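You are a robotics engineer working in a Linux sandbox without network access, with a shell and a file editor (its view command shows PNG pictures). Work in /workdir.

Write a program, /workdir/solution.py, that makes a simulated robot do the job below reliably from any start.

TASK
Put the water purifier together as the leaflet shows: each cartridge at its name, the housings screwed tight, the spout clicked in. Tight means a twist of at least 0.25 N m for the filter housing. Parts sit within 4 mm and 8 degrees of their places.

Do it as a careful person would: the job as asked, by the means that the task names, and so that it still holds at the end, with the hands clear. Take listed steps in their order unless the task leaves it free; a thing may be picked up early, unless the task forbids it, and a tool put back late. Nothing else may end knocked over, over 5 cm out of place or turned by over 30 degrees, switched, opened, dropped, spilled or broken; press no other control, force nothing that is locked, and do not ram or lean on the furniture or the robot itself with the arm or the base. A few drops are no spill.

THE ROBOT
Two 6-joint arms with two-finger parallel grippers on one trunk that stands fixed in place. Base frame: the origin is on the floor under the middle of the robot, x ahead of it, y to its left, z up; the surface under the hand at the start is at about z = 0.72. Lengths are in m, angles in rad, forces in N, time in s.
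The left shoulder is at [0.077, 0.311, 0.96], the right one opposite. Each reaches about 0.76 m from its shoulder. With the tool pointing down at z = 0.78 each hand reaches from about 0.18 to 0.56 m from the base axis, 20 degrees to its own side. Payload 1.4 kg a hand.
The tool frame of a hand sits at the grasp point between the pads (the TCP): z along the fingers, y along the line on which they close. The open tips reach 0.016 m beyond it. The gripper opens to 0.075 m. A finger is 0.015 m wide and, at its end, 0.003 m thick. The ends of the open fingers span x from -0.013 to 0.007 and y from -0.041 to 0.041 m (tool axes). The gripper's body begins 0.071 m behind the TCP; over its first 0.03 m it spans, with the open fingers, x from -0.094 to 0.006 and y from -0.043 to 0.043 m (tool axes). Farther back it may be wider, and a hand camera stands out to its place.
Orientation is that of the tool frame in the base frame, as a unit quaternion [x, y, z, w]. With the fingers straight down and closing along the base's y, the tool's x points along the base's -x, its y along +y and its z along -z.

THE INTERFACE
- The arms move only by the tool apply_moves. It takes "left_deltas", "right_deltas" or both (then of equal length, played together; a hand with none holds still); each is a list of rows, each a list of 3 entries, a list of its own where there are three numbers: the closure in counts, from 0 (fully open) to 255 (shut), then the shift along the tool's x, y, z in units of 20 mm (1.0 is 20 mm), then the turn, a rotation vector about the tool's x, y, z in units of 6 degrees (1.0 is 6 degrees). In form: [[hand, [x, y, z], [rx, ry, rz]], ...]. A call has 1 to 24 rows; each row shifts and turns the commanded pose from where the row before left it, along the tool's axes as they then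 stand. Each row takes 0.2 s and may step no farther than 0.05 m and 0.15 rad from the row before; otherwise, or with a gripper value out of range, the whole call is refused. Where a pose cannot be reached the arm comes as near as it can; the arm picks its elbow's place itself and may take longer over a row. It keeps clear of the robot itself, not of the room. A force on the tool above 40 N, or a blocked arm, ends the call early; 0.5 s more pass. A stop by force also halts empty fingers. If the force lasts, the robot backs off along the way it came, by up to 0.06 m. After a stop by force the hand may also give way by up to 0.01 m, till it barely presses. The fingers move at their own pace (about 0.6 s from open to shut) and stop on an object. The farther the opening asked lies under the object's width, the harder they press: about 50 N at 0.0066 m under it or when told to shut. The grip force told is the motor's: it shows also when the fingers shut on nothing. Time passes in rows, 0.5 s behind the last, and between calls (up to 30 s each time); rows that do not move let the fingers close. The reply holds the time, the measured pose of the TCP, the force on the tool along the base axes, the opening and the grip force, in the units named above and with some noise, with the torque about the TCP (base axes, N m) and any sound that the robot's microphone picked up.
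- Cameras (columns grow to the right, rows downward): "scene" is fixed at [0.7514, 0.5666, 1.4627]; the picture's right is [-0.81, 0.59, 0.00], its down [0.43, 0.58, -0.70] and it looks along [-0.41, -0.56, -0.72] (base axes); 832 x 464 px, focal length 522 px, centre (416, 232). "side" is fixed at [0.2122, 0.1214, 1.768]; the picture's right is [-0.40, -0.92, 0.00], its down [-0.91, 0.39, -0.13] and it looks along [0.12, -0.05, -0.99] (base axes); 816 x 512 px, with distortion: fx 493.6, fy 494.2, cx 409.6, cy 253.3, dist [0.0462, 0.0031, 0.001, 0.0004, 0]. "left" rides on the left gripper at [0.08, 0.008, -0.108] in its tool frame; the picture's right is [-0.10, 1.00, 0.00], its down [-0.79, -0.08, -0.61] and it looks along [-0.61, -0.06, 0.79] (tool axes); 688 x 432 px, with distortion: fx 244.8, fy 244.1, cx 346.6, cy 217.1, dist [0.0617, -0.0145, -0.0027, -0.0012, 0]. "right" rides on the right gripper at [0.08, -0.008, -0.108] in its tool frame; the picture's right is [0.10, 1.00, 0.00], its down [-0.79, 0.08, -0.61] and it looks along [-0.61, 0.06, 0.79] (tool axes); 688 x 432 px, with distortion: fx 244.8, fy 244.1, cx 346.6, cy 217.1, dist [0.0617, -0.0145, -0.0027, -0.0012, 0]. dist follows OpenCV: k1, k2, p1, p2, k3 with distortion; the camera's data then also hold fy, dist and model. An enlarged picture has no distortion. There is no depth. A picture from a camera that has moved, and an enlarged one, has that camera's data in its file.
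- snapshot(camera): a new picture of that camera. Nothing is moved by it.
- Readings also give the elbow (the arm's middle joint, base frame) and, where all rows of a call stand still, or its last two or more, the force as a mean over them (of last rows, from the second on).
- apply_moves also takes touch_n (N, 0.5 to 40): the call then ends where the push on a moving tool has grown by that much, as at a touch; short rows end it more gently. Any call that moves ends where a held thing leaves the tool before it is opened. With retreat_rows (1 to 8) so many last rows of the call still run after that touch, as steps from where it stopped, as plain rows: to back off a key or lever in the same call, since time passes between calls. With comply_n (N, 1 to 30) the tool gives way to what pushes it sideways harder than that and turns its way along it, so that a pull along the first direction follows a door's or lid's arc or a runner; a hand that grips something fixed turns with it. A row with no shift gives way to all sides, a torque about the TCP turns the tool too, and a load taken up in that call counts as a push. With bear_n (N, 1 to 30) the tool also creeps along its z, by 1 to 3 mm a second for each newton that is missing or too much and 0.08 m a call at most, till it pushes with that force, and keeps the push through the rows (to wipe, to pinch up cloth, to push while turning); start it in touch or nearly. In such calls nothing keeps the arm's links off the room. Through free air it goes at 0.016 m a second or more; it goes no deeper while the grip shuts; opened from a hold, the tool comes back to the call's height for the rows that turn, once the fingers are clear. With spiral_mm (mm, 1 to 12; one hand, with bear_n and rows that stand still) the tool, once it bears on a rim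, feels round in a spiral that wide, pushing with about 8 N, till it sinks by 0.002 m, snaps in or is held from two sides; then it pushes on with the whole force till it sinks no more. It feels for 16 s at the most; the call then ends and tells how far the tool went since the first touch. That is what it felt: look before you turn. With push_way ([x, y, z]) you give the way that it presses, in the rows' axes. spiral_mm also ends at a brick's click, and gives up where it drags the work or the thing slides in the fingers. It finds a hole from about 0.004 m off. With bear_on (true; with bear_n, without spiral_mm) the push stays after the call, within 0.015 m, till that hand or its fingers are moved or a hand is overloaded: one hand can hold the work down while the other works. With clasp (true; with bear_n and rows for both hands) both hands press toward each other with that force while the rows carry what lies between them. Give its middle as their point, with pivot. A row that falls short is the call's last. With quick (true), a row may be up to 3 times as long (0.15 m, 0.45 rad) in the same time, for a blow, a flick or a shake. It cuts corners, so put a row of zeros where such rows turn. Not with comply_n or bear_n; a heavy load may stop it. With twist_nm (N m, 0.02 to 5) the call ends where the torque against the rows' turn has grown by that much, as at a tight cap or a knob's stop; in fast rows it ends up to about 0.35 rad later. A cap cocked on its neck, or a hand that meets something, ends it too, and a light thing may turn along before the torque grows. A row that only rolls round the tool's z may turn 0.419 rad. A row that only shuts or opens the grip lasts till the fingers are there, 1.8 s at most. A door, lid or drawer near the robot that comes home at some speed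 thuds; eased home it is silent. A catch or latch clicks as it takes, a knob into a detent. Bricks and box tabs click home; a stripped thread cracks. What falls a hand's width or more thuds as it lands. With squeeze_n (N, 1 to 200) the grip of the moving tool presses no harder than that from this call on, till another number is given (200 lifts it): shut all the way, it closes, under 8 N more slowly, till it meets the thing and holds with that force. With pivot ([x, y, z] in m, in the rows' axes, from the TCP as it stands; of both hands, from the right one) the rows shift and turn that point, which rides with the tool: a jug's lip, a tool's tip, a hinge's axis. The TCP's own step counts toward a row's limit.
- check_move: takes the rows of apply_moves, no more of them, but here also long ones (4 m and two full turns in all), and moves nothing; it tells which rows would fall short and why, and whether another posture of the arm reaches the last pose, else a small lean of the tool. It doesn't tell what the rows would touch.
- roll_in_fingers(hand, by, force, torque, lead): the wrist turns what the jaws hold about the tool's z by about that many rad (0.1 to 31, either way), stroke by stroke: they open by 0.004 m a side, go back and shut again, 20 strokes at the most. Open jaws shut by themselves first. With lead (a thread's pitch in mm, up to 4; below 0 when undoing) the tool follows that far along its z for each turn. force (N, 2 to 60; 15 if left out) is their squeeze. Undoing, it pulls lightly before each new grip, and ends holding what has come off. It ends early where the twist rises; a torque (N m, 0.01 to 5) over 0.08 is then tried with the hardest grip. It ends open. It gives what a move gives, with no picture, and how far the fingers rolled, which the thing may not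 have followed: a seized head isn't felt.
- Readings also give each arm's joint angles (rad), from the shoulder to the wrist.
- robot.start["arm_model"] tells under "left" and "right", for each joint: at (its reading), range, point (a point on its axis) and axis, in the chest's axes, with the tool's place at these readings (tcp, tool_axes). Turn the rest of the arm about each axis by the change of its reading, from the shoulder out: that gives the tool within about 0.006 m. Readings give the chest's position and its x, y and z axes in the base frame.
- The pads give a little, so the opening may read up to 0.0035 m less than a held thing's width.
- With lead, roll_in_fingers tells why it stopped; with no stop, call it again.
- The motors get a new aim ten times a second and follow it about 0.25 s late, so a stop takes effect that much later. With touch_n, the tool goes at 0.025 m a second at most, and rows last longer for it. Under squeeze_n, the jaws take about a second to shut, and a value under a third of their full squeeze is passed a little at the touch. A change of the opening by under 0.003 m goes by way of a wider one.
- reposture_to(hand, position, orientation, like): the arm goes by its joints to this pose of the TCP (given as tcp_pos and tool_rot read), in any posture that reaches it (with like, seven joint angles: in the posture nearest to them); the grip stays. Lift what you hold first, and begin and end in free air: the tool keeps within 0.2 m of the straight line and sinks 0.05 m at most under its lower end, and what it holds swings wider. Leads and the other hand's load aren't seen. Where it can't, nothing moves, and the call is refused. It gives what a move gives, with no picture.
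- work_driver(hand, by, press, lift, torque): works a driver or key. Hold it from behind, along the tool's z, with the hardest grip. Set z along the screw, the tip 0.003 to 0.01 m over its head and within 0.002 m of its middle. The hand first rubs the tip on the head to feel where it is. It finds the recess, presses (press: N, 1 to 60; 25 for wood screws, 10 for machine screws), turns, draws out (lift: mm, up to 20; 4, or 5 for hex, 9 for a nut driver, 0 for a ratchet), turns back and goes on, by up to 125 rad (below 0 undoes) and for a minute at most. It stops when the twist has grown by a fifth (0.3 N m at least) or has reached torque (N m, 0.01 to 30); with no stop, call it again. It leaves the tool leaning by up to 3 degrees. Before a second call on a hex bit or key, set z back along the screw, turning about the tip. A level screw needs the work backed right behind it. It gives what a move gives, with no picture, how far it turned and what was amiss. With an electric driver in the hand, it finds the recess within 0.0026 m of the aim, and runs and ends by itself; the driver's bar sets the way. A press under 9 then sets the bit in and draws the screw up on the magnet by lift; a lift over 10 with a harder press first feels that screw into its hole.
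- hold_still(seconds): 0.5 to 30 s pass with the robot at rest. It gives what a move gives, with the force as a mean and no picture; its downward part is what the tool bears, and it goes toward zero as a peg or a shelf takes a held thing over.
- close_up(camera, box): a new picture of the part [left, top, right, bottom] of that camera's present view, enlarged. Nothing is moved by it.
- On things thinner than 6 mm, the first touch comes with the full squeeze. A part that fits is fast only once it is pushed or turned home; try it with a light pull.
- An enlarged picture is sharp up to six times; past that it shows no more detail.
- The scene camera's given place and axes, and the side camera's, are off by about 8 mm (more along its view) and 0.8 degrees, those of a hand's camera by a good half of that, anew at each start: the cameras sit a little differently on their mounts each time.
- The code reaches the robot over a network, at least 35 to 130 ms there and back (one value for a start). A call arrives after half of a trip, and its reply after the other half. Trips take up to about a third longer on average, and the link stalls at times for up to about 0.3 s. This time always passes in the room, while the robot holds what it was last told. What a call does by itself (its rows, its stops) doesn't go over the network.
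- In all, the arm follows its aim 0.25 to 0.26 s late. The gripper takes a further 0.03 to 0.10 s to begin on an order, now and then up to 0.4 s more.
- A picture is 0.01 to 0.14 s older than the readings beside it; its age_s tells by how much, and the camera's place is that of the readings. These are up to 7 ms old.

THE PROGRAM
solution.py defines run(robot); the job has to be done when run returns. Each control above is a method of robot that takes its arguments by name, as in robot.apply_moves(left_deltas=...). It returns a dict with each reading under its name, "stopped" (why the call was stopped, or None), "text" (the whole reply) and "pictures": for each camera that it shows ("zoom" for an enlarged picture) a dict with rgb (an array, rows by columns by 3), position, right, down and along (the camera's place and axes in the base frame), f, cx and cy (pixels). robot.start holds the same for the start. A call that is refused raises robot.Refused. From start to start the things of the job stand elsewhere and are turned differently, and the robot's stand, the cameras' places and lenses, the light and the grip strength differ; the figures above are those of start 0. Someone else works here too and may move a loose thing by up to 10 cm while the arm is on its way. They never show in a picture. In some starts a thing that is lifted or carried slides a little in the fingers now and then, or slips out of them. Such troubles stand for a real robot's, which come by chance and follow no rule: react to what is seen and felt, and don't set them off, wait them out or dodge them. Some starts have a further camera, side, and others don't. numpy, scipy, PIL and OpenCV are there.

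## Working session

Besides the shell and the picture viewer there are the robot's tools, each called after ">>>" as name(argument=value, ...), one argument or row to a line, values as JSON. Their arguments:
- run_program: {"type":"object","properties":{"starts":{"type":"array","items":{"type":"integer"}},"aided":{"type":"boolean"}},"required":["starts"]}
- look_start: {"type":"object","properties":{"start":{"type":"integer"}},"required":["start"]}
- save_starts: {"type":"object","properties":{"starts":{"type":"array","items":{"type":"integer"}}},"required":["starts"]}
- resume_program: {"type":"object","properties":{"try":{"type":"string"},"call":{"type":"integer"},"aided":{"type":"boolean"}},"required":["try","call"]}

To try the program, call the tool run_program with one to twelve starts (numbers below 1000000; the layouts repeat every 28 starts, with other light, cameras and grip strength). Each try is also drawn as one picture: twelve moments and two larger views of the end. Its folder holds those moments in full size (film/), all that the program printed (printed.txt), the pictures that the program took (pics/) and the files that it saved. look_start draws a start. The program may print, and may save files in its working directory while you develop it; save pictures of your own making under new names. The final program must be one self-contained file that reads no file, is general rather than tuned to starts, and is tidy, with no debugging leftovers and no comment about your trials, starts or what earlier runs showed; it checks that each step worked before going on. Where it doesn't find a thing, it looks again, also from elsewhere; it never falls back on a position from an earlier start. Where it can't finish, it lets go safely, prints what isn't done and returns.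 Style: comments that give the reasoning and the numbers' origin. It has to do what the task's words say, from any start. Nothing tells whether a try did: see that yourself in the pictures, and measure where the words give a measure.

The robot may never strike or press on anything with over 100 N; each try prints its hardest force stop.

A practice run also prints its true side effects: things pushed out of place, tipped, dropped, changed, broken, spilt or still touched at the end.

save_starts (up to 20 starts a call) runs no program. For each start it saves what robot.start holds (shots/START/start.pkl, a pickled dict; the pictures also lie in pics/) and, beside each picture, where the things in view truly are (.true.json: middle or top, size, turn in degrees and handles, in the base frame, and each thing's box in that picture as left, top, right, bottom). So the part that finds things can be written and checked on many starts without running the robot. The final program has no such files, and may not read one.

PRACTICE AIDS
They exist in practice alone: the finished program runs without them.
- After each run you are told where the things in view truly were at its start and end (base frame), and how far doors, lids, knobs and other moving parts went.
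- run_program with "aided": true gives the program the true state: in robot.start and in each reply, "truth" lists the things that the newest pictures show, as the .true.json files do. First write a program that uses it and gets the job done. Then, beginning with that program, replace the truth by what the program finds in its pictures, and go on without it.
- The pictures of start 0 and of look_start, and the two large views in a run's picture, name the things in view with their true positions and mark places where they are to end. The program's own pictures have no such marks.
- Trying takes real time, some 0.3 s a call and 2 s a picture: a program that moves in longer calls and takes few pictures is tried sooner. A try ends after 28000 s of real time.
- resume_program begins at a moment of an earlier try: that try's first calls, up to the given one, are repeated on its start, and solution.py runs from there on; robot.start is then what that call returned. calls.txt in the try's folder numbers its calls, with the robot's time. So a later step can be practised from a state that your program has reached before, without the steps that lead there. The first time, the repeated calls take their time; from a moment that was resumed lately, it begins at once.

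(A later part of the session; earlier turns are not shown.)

View /workdir/view/a.png

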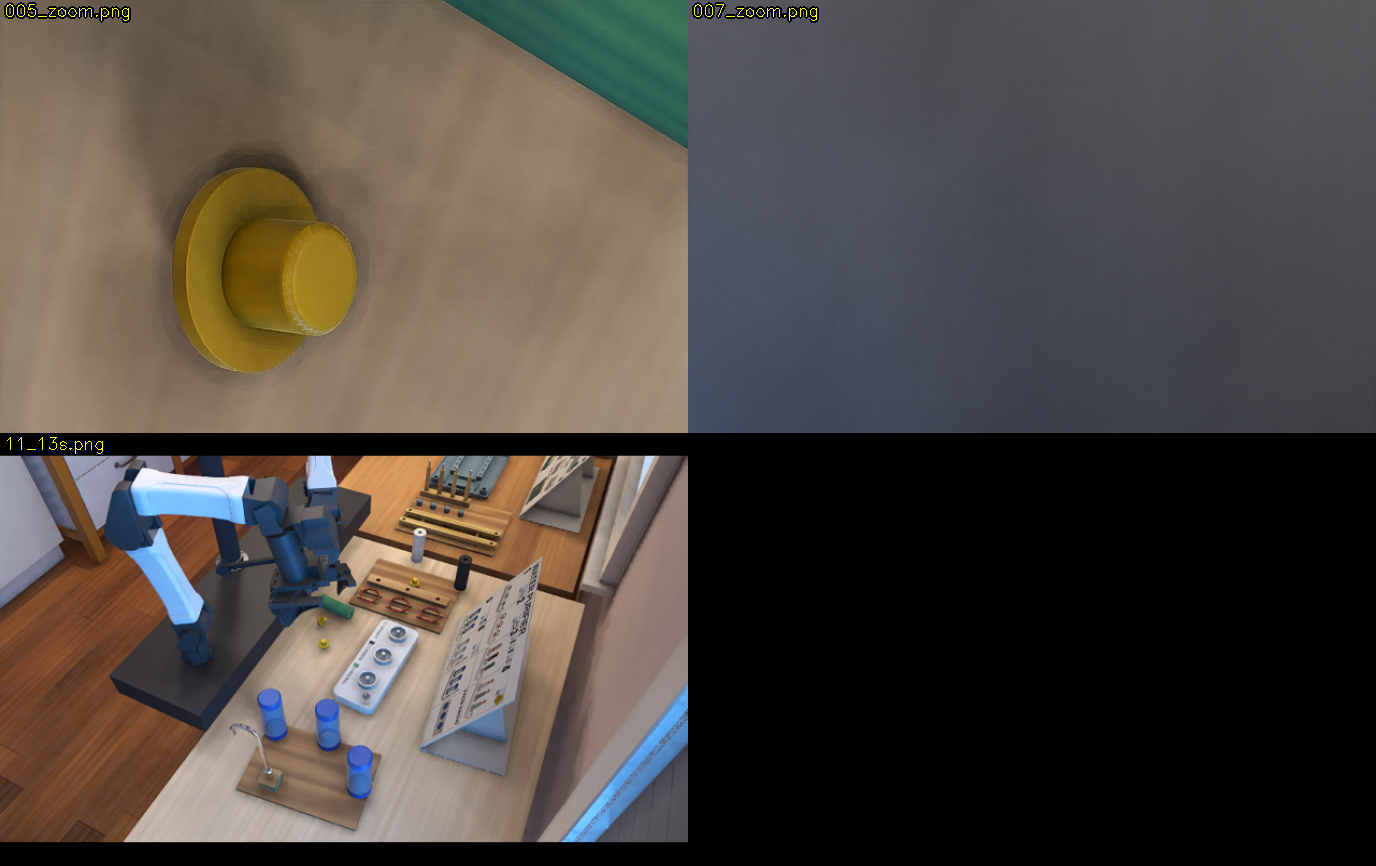

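```bash
cd /workdir; cat src/00_head.py src/10_arm.py
```

```text
"""Put the water purifier together: seal rings, cartridges, end plugs, housings, spout."""
import itertools
import math

import cv2
import numpy as np

X, Y, Z = np.eye(3)
TABLE = 0.72


class Trouble(Exception):
    """A step did not work out; the text says which."""


# ---------------------------------------------------------------- geometry
# A pose is a 4 x 4 matrix. Lengths are in m and angles in rad.

def turn(vector):
    return cv2.Rodrigues(np.asarray(vector, float))[0]


def turn_vector(rot):
    sine = np.array([rot[2, 1] - rot[1, 2], rot[0, 2] - rot[2, 0], rot[1, 0] - rot[0, 1]]) / 2
    size, cosine = length(sine), (rot[0, 0] + rot[1, 1] + rot[2, 2] - 1) / 2
    if size < 1e-6:
        return sine if cosine > 0 else cv2.Rodrigues(np.array(rot[:3, :3]))[0].ravel()
    return sine * math.atan2(size, cosine) / size


def about_x(a):
    c, s = math.cos(a), math.sin(a)
    return np.array([[1, 0, 0], [0, c, -s], [0, s, c]])


def about_y(a):
    c, s = math.cos(a), math.sin(a)
    return np.array([[c, 0, s], [0, 1, 0], [-s, 0, c]])


def about_z(a):
    c, s = math.cos(a), math.sin(a)
    return np.array([[c, -s, 0], [s, c, 0], [0, 0, 1]])


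def pose(rot=np.eye(3), at=(0, 0, 0)):
    out = np.eye(4)
    out[:3, :3], out[:3, 3] = rot, at
    return out


def inverse(frame):
    return pose(frame[:3, :3].T, -frame[:3, :3].T @ frame[:3, 3])


def carry(frame, points):
    return np.asarray(points, float) @ frame[:3, :3].T + frame[:3, 3]


def shifted(frame, by):
    return pose(frame[:3, :3], frame[:3, 3] + by)


def nudged(frame, step):
    """The frame turned about its own origin by step[:3] and shifted by step[3:]."""
    return pose(turn(step[:3]) @ frame[:3, :3], frame[:3, 3] + step[3:])


def difference(a, b):
    """The step that takes b to a."""
    return np.concatenate([turn_vector(a[:3, :3] @ b[:3, :3].T), a[:3, 3] - b[:3, 3]])


def length(vector):
    return math.sqrt(vector @ vector)


def unit(vectors):
    vectors = np.asarray(vectors, float)
    return vectors / (np.linalg.norm(vectors, axis=-1, keepdims=True) + 1e-12)


def cross(a, b):
    """Cross product along the last axis; much faster than numpy's on small arrays."""
    return a[..., [1, 2, 0]] * b[..., [2, 0, 1]] - a[..., [2, 0, 1]] * b[..., [1, 2, 0]]


def heading(vector):
    return math.atan2(vector[1], vector[0])


def wrapped(angle):
    return (angle + math.pi) % (2 * math.pi) - math.pi


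def hand_axes(yaw, tilt=0.0):
    """Fingers down, then tilted towards the heading yaw; the camera is on the side behind them."""
    return about_z(yaw) @ about_y(-tilt) @ np.diag([-1.0, 1.0, -1.0])


# ---------------------------------------------------------------- the arms
# Link lengths and joint ranges are those of robot.start["arm_model"]. The joints are: swing,
# shoulder, elbow, wrist pitch, wrist yaw, roll (the third of the seven readings is a dummy).

SIDE = {"left": 1, "right": -1}
LOW = np.array([-2.583, -1.536, 0.035, -1.536, 0.035, -2.059])
HIGH = np.array([3.019, 2.059, 3.054, 1.536, 3.107, 2.059])
UPPER_ARM, FOREARM, WRIST_LINK = 0.264, np.array([0.245, 0, 0.06]), 0.074
WRIST_TO_TCP = np.array([0.044, 0, 0.1663])
TOOL_AT_REST = about_y(math.pi / 2)
# A joint acts as a spring (N m/rad, from its lag under a known load) with dry friction: it comes
# to rest about this far (rad) behind its aim.
STIFFNESS = np.array([80.0, 80, 80, 10, 10, 10])
FRICTION_LAG = np.array([0.006, 0.027, 0.019, 0.019, 0.015, 0.014])
FULL_OPENING = 0.075


def shoulder(side):
    return np.array([0.06, 0.3 * side, 0.96])


def forward(side, q):
    """Tool pose, and a point on and the direction of each joint's axis."""
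    swing, pitch = about_z(-side * q[0]), q[1] + q[2] - math.pi / 2
    root = shoulder(side)
    top = root + 0.02 * swing[:, 0]
    elbow = top + swing @ about_y(q[1])[:, 2] * UPPER_ARM
    cuff = elbow + swing @ about_y(pitch) @ FOREARM
    bent = swing @ about_y(pitch + q[3])
    wrist = cuff + WRIST_LINK * bent[:, 0]
    turned = bent @ about_z(side * (q[4] - math.pi / 2))
    rot = turned @ about_x(-side * q[5]) @ TOOL_AT_REST
    across = swing[:, 1]
    axes = np.array([-side * Z, across, across, across, side * bent[:, 2], -side * turned[:, 0]])
    return pose(rot, wrist + rot @ WRIST_TO_TCP), np.array([root, top, elbow, cuff, wrist, wrist]), axes


def backward(side, tool):
    """Joint angles for a tool pose with the elbow up, or None if it is too far."""
    wrist = tool[:3, 3] - tool[:3, :3] @ WRIST_TO_TCP - shoulder(side)
    swing = heading(wrist)
    local = about_z(-swing) @ tool[:3, :3] @ TOOL_AT_REST.T
    yaw = math.asin(max(-1.0, min(1.0, local[1, 0])))
    pitch, roll = math.atan2(-local[2, 0], local[0, 0]), math.atan2(-local[1, 2], local[1, 1])
    out = math.hypot(wrist[0], wrist[1]) - 0.02 - WRIST_LINK * math.cos(pitch)
    up = wrist[2] + WRIST_LINK * math.sin(pitch)
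    fore = length(FOREARM)
    cosine = (out * out + up * up - UPPER_ARM ** 2 - fore ** 2) / (2 * UPPER_ARM * fore)
    if abs(cosine) > 1:
        return None
    bend = math.acos(cosine)
    lift = math.atan2(out, up) - math.atan2(fore * math.sin(bend), UPPER_ARM + fore * cosine)
    elbow = bend + math.atan2(FOREARM[2], FOREARM[0])
    return np.array([-side * swing, lift, elbow, pitch - lift - elbow + math.pi / 2,
                     math.pi / 2 + side * yaw, -side * roll])


def jacobian(side, q, point=None):
    """Turn (rows 0 to 2) and shift (rows 3 to 5) of a point on the tool for each joint."""
    tool, origins, axes = forward(side, q)
    point = tool[:3, 3] if point is None else point
    return np.vstack([axes.T, cross(axes, point - origins).T])


def within_limits(q, margin=0.07):
    """Leaves room for the aim to lead the joint, and keeps the elbow from stretching out."""
    return q is not None and (q > LOW + margin).all() and (q < HIGH - margin).all() and q[2] > 0.45 + margin


class Arm:
    """Moves one arm by joint angles, leading each joint by its friction lag."""

    def __init__(self, link, name):
        self.link, self.name, self.side = link, name, SIDE[name]
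        self.closure = 0
        self.aim = self.q
        self.lag_up, self.lag_down = FRICTION_LAG.copy(), -FRICTION_LAG
        self.pulse_boost = np.zeros((2, 6))

    def reading(self, what):
        return self.link.readings[self.name + "_" + what]

    @property
    def opening(self):
        return self.reading("opening")

    @property
    def q(self):
        """The joint readings have three decimals, the TCP four: refine the one by the other."""
        q = np.delete(self.reading("joint angles"), 2)
        shift = jacobian(self.side, q)[3:]
        error = self.reading("tcp_pos") - forward(self.side, q)[0][:3, 3]
        return q + shift.T @ np.linalg.solve(shift @ shift.T + 0.03 * np.eye(3), error)

    def slack(self):
        """Offset of the aim at which friction holds a joint equally well both ways."""
        return (self.lag_up + self.lag_down) / 2

    def rows(self, aims):
        rows, here = [], forward(self.side, self.aim)[0]
        for aim in aims:
            there = forward(self.side, aim)[0]
            step = inverse(here) @ there
            rows.append([self.closure, (step[:3, 3] / 0.02).tolist(), (turn_vector(step) / math.radians(6)).tolist()])
            here = there
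        return rows

    def stride(self, a, b):
        step = difference(forward(self.side, a)[0], forward(self.side, b)[0])
        return length(step[3:]), length(step[:3])

    def lead(self, path, pace, force=None):
        """Aims, one a row, that take the joints along the path and make the tool exert the force."""
        here = self.q
        dense = []
        for a, b in zip([here] + list(path), path):
            far, turned = self.stride(a, b)
            count = max(1, math.ceil(max(far / pace, turned / min(0.12, 5 * pace), np.abs(b - a).max() / 0.2)))
            dense += [a + (b - a) * (k + 1) / count for k in range(count)]
        if pace > 0.01:
            # Ease out, so that inertia does not carry the joints past their usual lag.
            before = dense[-2] if len(dense) > 1 else here
            dense[-1:] = [before + (dense[-1] - before) * share for share in (0.55, 0.85, 1)]
        half = (self.lag_up - self.lag_down) / 2
        way = np.clip((self.aim - here - self.slack()) / half, -0.5, 0.5)
        aims, last = [], self.aim
        for k, q in enumerate(dense):
            ahead = dense[min(k + 3, len(dense) - 1)] - (dense[k - 1] if k else here)
            way = np.where(np.abs(ahead) > 0.0015, np.sign(ahead), way)
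            aim = q + self.slack() + way * half
            if force is not None:
                aim = aim + jacobian(self.side, q)[3:].T @ force / STIFFNESS
            aims += self.ramp(last, aim)
            last = aims[-1]
        return aims

    def ramp(self, start, aim):
        """Aims from start to aim that keep within the 0.05 m and 0.15 rad of a row."""
        aim = np.clip(aim, LOW + 0.005, HIGH - 0.005)
        for count in itertools.count(1):
            aims = [start + (aim - start) * (k + 1) / count for k in range(count)]
            if all(far < 0.049 and turned < 0.147 for far, turned in map(self.stride, [start] + aims, aims)):
                return aims

    def follow(self, path, pace=0.036, force=None, rest=1):
        """Go through a list of joint vectors, at most pace (m) a row."""
        start = self.q
        aims = self.lead(path, pace, force)
        self.link.play({self: aims + aims[-1:] * rest})
        if force is None and rest:
            self.learn_lag(path[-1] - (path[-2] if len(path) > 1 else start))

    def learn_lag(self, last_step):
        """Friction differs between arms, so follow the lag of joints that have just slid."""
        lag = self.aim - self.q
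        for known, way in ((self.lag_up, 1), (self.lag_down, -1)):
            slid = (way * last_step > 0.02) & (np.abs(lag - known) < 0.012)
            known[slid] += 0.3 * (lag - known)[slid]

    def settle(self, goal, point, tolerance=0.0005, tries=6):
        """Bring a point of the tool (read frame) to where the joint vector goal has it.

        Under a steady aim a joint breaks loose with a jump of 5 to 10 mrad, some mm at the tool. A
        pulse of one row moves it by as little as 1 mrad and leaves no tension behind.
        """
        weights = np.array([0.04, 0.04, 0.02, 1, 1, 0.4])
        for _ in range(tries):
            q = self.q
            effect = weights[:, None] * jacobian(self.side, q, point)
            error = effect @ (goal - q)
            if length(error) < tolerance:
                return True
            free = np.ones(6, bool)
            for _ in range(3):
                part = effect * free
                step = np.linalg.solve(part.T @ part + 0.002 * np.eye(6), part.T @ error)
                free &= np.abs(step) > min(0.0008, np.abs(step).max() / 2)
            step *= free
            if np.abs(step).max() > 0.014:
                self.follow([goal], rest=2)
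            else:
                self.pulse(step)
        return False

    def pulse(self, step):
        q, way = self.q, np.sign(step)
        half, which = (self.lag_up - self.lag_down) / 2, ((way > 0).astype(int), np.arange(6))
        size = half * (1.55 + self.pulse_boost[which]) + 2.2 * np.abs(step)
        rest = q + self.slack()
        self.link.play({self: [rest + way * size, rest + 0.5 * step]}, quick=True)
        short = (np.abs(step) - way * (self.q - q)) * np.abs(way)
        self.pulse_boost[which] = np.clip(self.pulse_boost[which] + np.clip(short / half, -0.25, 0.25), -0.4, 1.0)

    def relax(self):
        """Take the tension out of the joints without moving them."""
        self.link.play({self: self.ramp(self.aim, self.q + self.slack())})

    def set_opening(self, opening, squeeze=200):
        self.closure = int(round(255 * (1 - min(opening, FULL_OPENING) / FULL_OPENING)))
        self.link.play({self: [self.aim] * 2}, squeeze_n=squeeze)

    def resync(self):
        """After a call that ended early the aim is unknown; reposture_to sets it absolutely."""
        q = self.q
        tool = forward(self.side, q)[0]
        vector = turn_vector(tool)
        angle = length(vector)
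        self.link.call("reposture_to", hand=self.name, position=tool[:3, 3].tolist(),
                       orientation=[*(unit(vector) * math.sin(angle / 2)), math.cos(angle / 2)],
                       like=np.insert(q, 2, 0).tolist())
        self.aim = q


class Stopped(Trouble):
    """A move ended before its last row."""


class Link:
    """The connection to the robot and its newest readings."""

    def __init__(self, robot):
        self.robot, self.readings = robot, robot.start

    def call(self, name, **arguments):
        reply = getattr(self.robot, name)(**arguments)
        if "time_s" in reply:
            self.readings = reply
        return reply

    def play(self, aims, **options):
        """Play a list of aims for one arm or for both."""
        count = max(map(len, aims.values()))
        aims = {arm: own + own[-1:] * (count - len(own)) for arm, own in aims.items()}
        for first in range(0, count, 24):
            part = {arm: own[first:first + 24] for arm, own in aims.items()}
            reply = self.call("apply_moves", **{arm.name + "_deltas": arm.rows(own) for arm, own in part.items()},
                              **options)
            for arm, own in part.items():
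                arm.aim = own[-1]
            if reply["stopped"] or "out of reach" in reply["text"]:
                for arm in part:
                    if "commanded pose is now the measured one" in reply["text"]:
                        arm.aim = arm.q
                    else:
                        arm.resync()
                raise Stopped(reply["stopped"] or "a pose was out of reach")
```

```bash
cd /workdir; cat src/20_shapes.py src/30_view.py
```

```text
# ---------------------------------------------------------------- shapes
# A shape lists the edges that an eye sees of it: points, tangents, outward normals, and the step
# in log RGB that is expected across the edge on the way out (zero: any step will do). Sizes were
# measured by fitting these models to enlarged pictures.

LIGHTER = unit([1, 1, 1])
ANY_STEP = np.zeros(3)


def circle(radius, height, spacing, centre=(0, 0)):
    count = int(np.clip(2 * math.pi * radius / spacing, 10, 72))
    angle = (np.arange(count) + 0.5) * 2 * math.pi / count
    out = np.stack([np.cos(angle), np.sin(angle), 0 * angle], 1)
    return np.array([*centre, height]) + radius * out, cross(Z, out), out


def line(start, end, normal, spacing):
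    start, end = np.asarray(start, float), np.asarray(end, float)
    count = int(np.clip(length(end - start) / spacing, 1, 40))
    points = start + np.outer((np.arange(count) + 0.5) / count, end - start)
    return points, np.tile(unit(end - start), (count, 1)), np.tile(normal, (count, 1))


def joined(parts):
    """parts: (points, tangents, normals), colour step, and which of the points count."""
    rows = [np.hstack([*edge, np.tile(step, (len(edge[0]), 1))])[keep] for edge, step, keep in parts]
    return np.split(np.vstack(rows), 4, axis=1)


ALL = slice(None)


def pierces(eye, points, solids, near, far):
    """Whether the sight lines meet a cylinder (radius, bottom, top) on the z axis, between the
    shares near and far of the way to the points."""
    ray = points - eye
    rise = np.where(np.abs(ray[:, 2]) < 1e-9, 1e-9, ray[:, 2])
    closest = -(ray[:, :2] @ eye[:2]) / ((ray[:, :2] ** 2).sum(1) + 1e-12)
    hit = np.zeros(len(points), bool)
    for radius, bottom, top in solids:
        a, b = (bottom - eye[2]) / rise, (top - eye[2]) / rise
        first, last = np.maximum(np.minimum(a, b), near), np.minimum(np.maximum(a, b), far)
        at = eye[:2] + np.clip(closest, first, last)[:, None] * ray[:, :2]
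        hit |= (first < last) & ((at ** 2).sum(1) < radius ** 2)
    return hit


class Lathe:
    """A stack of cylinders (radius, bottom, top) with chamfered rims; z = 0 is its foot."""

    def __init__(self, solids, chamfer, outline, marks=()):
        self.solids, self.chamfer, self.outline, self.marks = solids, chamfer, outline, marks
        self.radius, self.height = max(solid[0] for solid in solids), solids[-1][2]
        self.middle = Z * self.height / 2

    def rim(self, eye, spacing, radius, height, up, outward=1):
        """The part of a rim over which the sight line grazes."""
        points, tangents, out = circle(radius, height, spacing)
        out = out * outward
        sideways, endways = ((eye - points) * out).sum(1), (eye[2] - height) * up
        normals = unit(out * abs(endways) + Z * up * np.abs(sideways)[:, None])
        steep = (np.abs(sideways) < abs(endways))[:, None]
        points = points - self.chamfer * np.where(steep, Z * up, out)
        return (points, tangents, normals), sideways * endways < 0

    def edges(self, eye, spacing):
        parts, away = [], math.hypot(eye[0], eye[1])
        for radius, bottom, top in self.solids:
            found = [self.rim(eye, spacing, radius, bottom, -1), self.rim(eye, spacing, radius, top, 1)]
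            if away > radius and top - bottom > 0.006:
                for way in (-1, 1):
                    out = about_z(heading(eye) + way * math.acos(radius / away))[:, 0]
                    found.append((line(out * radius + Z * (bottom + 0.001), out * radius + Z * (top - 0.001),
                                       out, spacing), True))
            for edge, grazed in found:
                clear = ~pierces(eye, edge[0] + 0.0012 * edge[2], self.solids, 0, 9)
                parts.append((edge, self.outline, grazed & clear))
        for radius, height, step in self.marks:
            edge = circle(radius, height, spacing)
            seen = ~pierces(eye, edge[0] + 0.0012 * unit(edge[0] - self.middle), self.solids, 0, 1)
            parts.append((edge, step, seen))
        return joined(parts)


class Hoop(Lathe):
    """A seal ring: its bore is part of its outline."""

    def __init__(self, bore, *arguments):
        super().__init__(*arguments)
        self.bore = bore

    def edges(self, eye, spacing):
        rims = [self.rim(eye, spacing, radius, height, up, outward)
                for radius, outward in ((self.radius, 1), (self.bore, -1))
                for height, up in ((0, -1), (self.height, 1))]
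        return joined([(edge, self.outline, grazed) for edge, grazed in rims])


class Base:
    """Origin in the middle of the footprint, x towards the spout's socket, the labels at -y."""

    half_length, half_width, corner, bevel, top = 0.14, 0.055, 0.0188, 0.0035, 0.03
    necks = [(-0.098, 0.008), (-0.014, 0.008), (0.07, 0.008)]
    neck_radius, neck_bore, neck_top = 0.02355, 0.0193, 0.0431
    socket, socket_radius, socket_top = (0.121, 0.032), 0.0095, 0.05
    squares, square_half = [(-0.04515, -0.04), (0.03885, -0.04)], (0.0051, 0.00685)
    middle, radius, solids = Z * top, 0.15, []
    to_wood = unit([0.5, -0.1, -0.85])

    def edges(self, eye, spacing):
        parts = []
        for centre in self.necks:
            parts.append((circle(self.neck_radius, self.neck_top, spacing, centre), -LIGHTER, ALL))
            parts.append((circle(self.neck_bore, self.neck_top, spacing, centre), LIGHTER, ALL))
        for (x, y), way in itertools.product(self.squares, (-1, 1)):
            middle, wide, deep = np.array([x, y, self.top]), X * self.square_half[0], Y * self.square_half[1]
            for out, along in ((wide * way, deep * 0.8), (deep * way, wide * 0.8)):
                parts.append((line(middle + out - along, middle + out + along, unit(out), spacing / 2), LIGHTER, ALL))
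        # The far sides of the top show against the table; the near ones fade into the wall.
        long, wide = self.half_length - self.corner, self.half_width - self.corner
        points, tangents, out = circle(self.corner, 0, spacing)
        border = [(points + np.sign(out) * [long, wide, 0], tangents, out)]
        for way in (-1, 1):
            border.append(line([-long, way * self.half_width, 0], [long, way * self.half_width, 0], way * Y, spacing))
            border.append(line([way * self.half_length, -wide, 0], [way * self.half_length, wide, 0], way * X, spacing))
        for points, tangents, out in border:
            core = points - out * self.bevel + Z * (self.top - self.bevel)
            sideways, above = ((eye - core) * out).sum(1), eye[2] - self.top
            normals = unit(out * above - Z * sideways[:, None])
            parts.append(((core + self.bevel * normals, tangents, normals), self.to_wood, sideways < 0))
        return joined(parts)


class Fingers:
    """Both fingers in the tool frame; y counts outwards from a finger's pad."""

    outer = np.array([[0.006, 0.002, 0.0145], [0.006, 0.007, -0.0123], [0.0061, 0.0224, -0.0488]])
    inner = np.array([[-0.0023, -0.0002, 0.0156], [-0.0122, -0.0004, 0.0069], [-0.0428, 0.0013, -0.0287]])
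    end = np.array([[0.005, 0.0003, 0.0154], [0.005, 0.0013, 0.0154]])
    root = np.array([[0.006, 0.0245, -0.062], [0.006, 0.0245, -0.072], [-0.03, 0.024, -0.08], [-0.08, 0.002, -0.062]])
    middle, radius = np.zeros(3), 0.05

    def __init__(self, opening):
        self.opening = opening

    def placed(self, points, way):
        return (points + Y * self.opening / 2) * [1, way, 1]

    def edges(self, eye, spacing):
        parts = []
        for way in (-1, 1):
            for points, normal in ((self.outer, Y * way), (self.inner, -X - Y * way), (self.end, Z)):
                points = self.placed(points, way)
                for start, end in zip(points, points[1:]):
                    dense = spacing if normal is not Z else 0.0003
                    parts.append((line(start, end, unit(normal), dense), LIGHTER, ALL))
        return joined(parts)

    def outlines(self):
        """Polygons that cover the hand as its camera sees it."""
        polygon = np.vstack([self.end, self.outer, self.root, self.inner[::-1]])
        body = np.array([[0.006, -0.05, -0.058], [0.006, 0.05, -0.058], [0.006, 0.05, -0.13], [0.006, -0.05, -0.13]])
        return [self.placed(polygon, -1), self.placed(polygon, 1), body]


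BASE = Base()
RING = Hoop(0.024, [(0.0275, 0, 0.005)], 0.0007, unit([-1, 1, 0]))
PLUG = Lathe([(0.005, 0, 0.011), (0.014, 0.011, 0.014), (0.007, 0.014, 0.0265)], 0.0006, unit([-1, -1, 2]))
HOUSING = Lathe([(0.027, 0, 0.016), (0.026, 0.016, 0.12), (0.0265, 0.12, 0.132)], 0.001, unit([1, 0, -1]))


def cartridge(outline):
    bore = [(0.0057, 0, LIGHTER), (0.0057, 0.1, LIGHTER)]
    return Lathe([(0.0175, 0, 0.007), (0.017, 0.007, 0.093), (0.0175, 0.093, 0.1)], 0.0005, outline, bore)


CARTRIDGES = {"sediment": cartridge(unit([1, 0, -1])), "carbon": cartridge(LIGHTER),
              "mineral": cartridge(unit([1, -1, 0]))}


# ---------------------------------------------------------------- fitting shapes to pictures

def sample(image, pixels):
    """Bilinear samples at an (n, m, 2) array of pixels."""
    pixels = np.asarray(pixels, np.float32)
    return cv2.remap(image, pixels[..., 0], pixels[..., 1], cv2.INTER_LINEAR, borderMode=cv2.BORDER_REPLICATE)


class Sighting:
    """A shape's pose in a camera frame, and how firmly the edges hold it there.

    For another pose, root @ difference(other, pose) + offset is the misfit in standard deviations.
    support is the share of the shape's visible edge points that found an edge; count their number.
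    """

    def __init__(self, found, root, offset, support, count):
        self.pose, self.root, self.offset, self.support, self.count = found, root, offset, support, count

    def misfit(self, other):
        return self.root @ difference(other, self.pose) + self.offset


class View:
    """One picture of a hand camera."""

    def __init__(self, arm, picture):
        self.arm, self.q, self.opening = arm, arm.q, arm.opening
        rough = np.array([picture["right"], picture["down"], picture["along"]]).T
        left, _, right = np.linalg.svd(rough)
        self.mount = inverse(forward(arm.side, self.q)[0]) @ pose(left @ right, picture["position"])
        self.f, self.centre = picture["f"], np.array([picture["cx"], picture["cy"]]) - 0.5
        # In log RGB an edge's step does not depend on the brightness or the colour of the light.
        self.image = np.log(np.asarray(picture["rgb"], np.float32) + 12)
        self.size = np.array(self.image.shape[1::-1])
        self.blurs, self.hidden, self.sightings, self.play = {}, None, [], np.zeros(6)

    def pixels(self, points):
        return self.centre + self.f * points[..., :2] / np.maximum(points[..., 2:], 1e-3)

    def blurred(self, width):
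        width = max(0.7, round(2 * width) / 2)
        if width not in self.blurs:
            self.blurs[width] = cv2.GaussianBlur(self.image, (0, 0), width)
        return self.blurs[width]

    def hide_hand(self, tool, margin):
        """Mask the gripper, given the tool's pose in the camera frame and a margin in m."""
        mask = np.zeros(self.image.shape[:2], np.uint8)
        for polygon in Fingers(self.opening).outlines():
            corners = np.clip(self.pixels(carry(tool, polygon)), -9000, 9000).round().astype(np.int32)
            cv2.fillPoly(mask, [corners], 1)
            cv2.polylines(mask, [corners], True, 1, int(2 * margin * self.f / length(tool[:3, 3])) + 3)
        self.hidden = mask > 0

    def shows(self, pixels, masked=True):
        inside = ((pixels > 3) & (pixels < self.size - 4)).all(-1)
        if not masked:
            return inside
        at = np.clip(pixels.round(), 0, self.size - 1).astype(int)
        return inside & ~self.hidden[at[..., 1], at[..., 0]]

    def outline(self, shape, at, blockers, apart=4.0):
        """The shape's visible edge points: own coordinates, pixels, picture normals, colour steps."""
        eye = inverse(at)[:3, 3]
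        own, tangents, normals, steps = shape.edges(eye, apart * length(eye - shape.middle) / self.f)
        points = carry(at, own)
        pixels = self.pixels(points)
        along = unit(self.pixels(points + 1e-4 * tangents @ at[:3, :3].T) - pixels)
        out = self.pixels(points + 1e-4 * normals @ at[:3, :3].T) - pixels
        across = np.stack([along[:, 1], -along[:, 0]], 1)
        across *= np.where((across * out).sum(1) < 0, -1, 1)[:, None]
        keep = self.shows(pixels, not isinstance(shape, Fingers)) & (points[:, 2] > 0.02)
        for where, solids in blockers:
            back = inverse(where)
            keep &= ~pierces(back[:3, 3], carry(back, points), [(r + 0.0015, a, b) for r, a, b in solids], 0, 0.99)
        return own[keep], pixels[keep], across[keep], steps[keep]

    def find_edges(self, pixels, across, steps, reach):
        """Offset along each normal to the best edge of the expected kind, and whether there is one."""
        pitch = max(0.5, reach / 10)
        offsets = np.arange(-reach - pitch, reach + 1.01 * pitch, pitch)
        along = np.stack([-across[:, 1], across[:, 0]], 1)[:, None]
        spots = pixels[:, None] + offsets[:, None] * across[:, None]
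        image = self.blurred(reach / 7)
        profile = sum(sample(image, spots + k * along) for k in (-1.2, 0, 1.2)) / 3
        slope, offsets = (profile[:, 2:] - profile[:, :-2]) / (2 * pitch), offsets[1:-1]
        score = np.where(steps.any(1)[:, None], np.einsum("nsc,nc->ns", slope, steps), np.linalg.norm(slope, axis=2))
        peak = np.zeros(score.shape, bool)
        # Grain alone gives slopes of up to about 0.01 a pixel.
        peak[:, 1:-1] = (score[:, 1:-1] >= score[:, 2:]) & (score[:, 1:-1] > np.maximum(score[:, :-2], 0.012))
        merit = peak * np.sqrt(np.clip(score, 0, 0.25)) * np.exp(-(offsets / reach) ** 2)
        best, row = np.clip(merit.argmax(1), 1, len(offsets) - 2), np.arange(len(pixels))
        before, top, after = score[row, best - 1], score[row, best], score[row, best + 1]
        vertex = np.clip(0.5 * (before - after) / np.minimum(before - 2 * top + after, -1e-9), -1, 1)
        return offsets[best] + pitch * vertex, merit.max(1) > 0

    def slide(self, shape, at, reach, blockers=()):
        """Shift the shape across the picture, by up to reach (m), to where its edges fit best.

        Returns the pose and a score between -1 and 1.
        """
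        _, pixels, across, steps = self.outline(shape, at, blockers, 7.0)
        if len(pixels) < 8:
            return at, 0.0
        depth = carry(at, shape.middle)[2]
        pitch = max(1.0, reach * self.f / depth / 14)
        ticks = np.arange(-14, 15) * pitch
        shifts = np.stack(np.meshgrid(ticks, ticks), -1).reshape(-1, 2)
        shifts = shifts[np.hypot(*shifts.T) <= reach * self.f / depth + 1]
        spots, image, gap = pixels + shifts[:, None], self.blurred(0.7 * pitch), across * max(1.2, pitch)
        rise = sample(image, spots + gap) - sample(image, spots - gap)
        fit = np.where(steps.any(1), np.einsum("snc,nc->sn", rise, steps), np.linalg.norm(rise, axis=2))
        scores = (np.clip(fit / 0.15, -1, 1) * self.shows(spots, not isinstance(shape, Fingers))).mean(1)
        best = scores.argmax()
        return shifted(at, np.append(shifts[best] * depth / self.f, 0)), float(scores[best])

    def fit(self, shape, guess, spread, blockers=(), reaches=(7, 4, 2.5, 2)):
        """Fit the shape's pose in the camera frame. spread: 6 x 6 covariance of the guess."""
        at, prior = guess, np.zeros((7, 7))
        # A seventh unknown is how far blur and sharpening push all edges outwards (pixels).
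        prior[:6, :6], prior[6, 6], swell = np.linalg.inv(spread), 1 / 0.3 ** 2, 0.0
        for reach in reaches:
            own, pixels, across, steps = self.outline(shape, at, blockers)
            if len(own) < 8:
                return None
            offsets, found = self.find_edges(pixels, across, steps, reach)
            targets = pixels + offsets[:, None] * across
            # Neighbouring edge points err alike, so many of them tell little more than 25 do.
            noise = 0.35 * math.sqrt(max(1.0, found.sum() / 25))
            for width in (reach / 2, reach / 4, reach / 4):
                points = carry(at, own)
                errors = ((self.pixels(points) - targets) * across).sum(1) + swell
                pull = np.column_stack([across, -(across * points[:, :2]).sum(1) / points[:, 2]]) * self.f / points[:, 2:]
                effect = np.column_stack([cross(points - at[:3, 3], pull), pull, np.ones(len(own))])
                weighted = effect * (found / (1 + (errors / width) ** 2) / noise ** 2)[:, None]
                information, slope = weighted.T @ effect, weighted.T @ errors
                step = -np.linalg.solve(information + prior, slope + prior @ np.append(difference(at, guess), swell))
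                at, swell, slope = nudged(at, step[:6]), swell + step[6], slope + information @ step
        link = information[:6, 6] / (information[6, 6] + prior[6, 6])
        slope = slope[:6] - link * (slope[6] + prior[6, 6] * swell)
        values, vectors = np.linalg.eigh(information[:6, :6] - np.outer(link, information[6, :6]))
        roots = np.sqrt(np.maximum(values, 1e-3))
        good = found & (np.abs(errors) < 1.0)
        return Sighting(at, roots[:, None] * vectors.T, vectors.T @ slope / roots, good.mean(), int(good.sum()))
```

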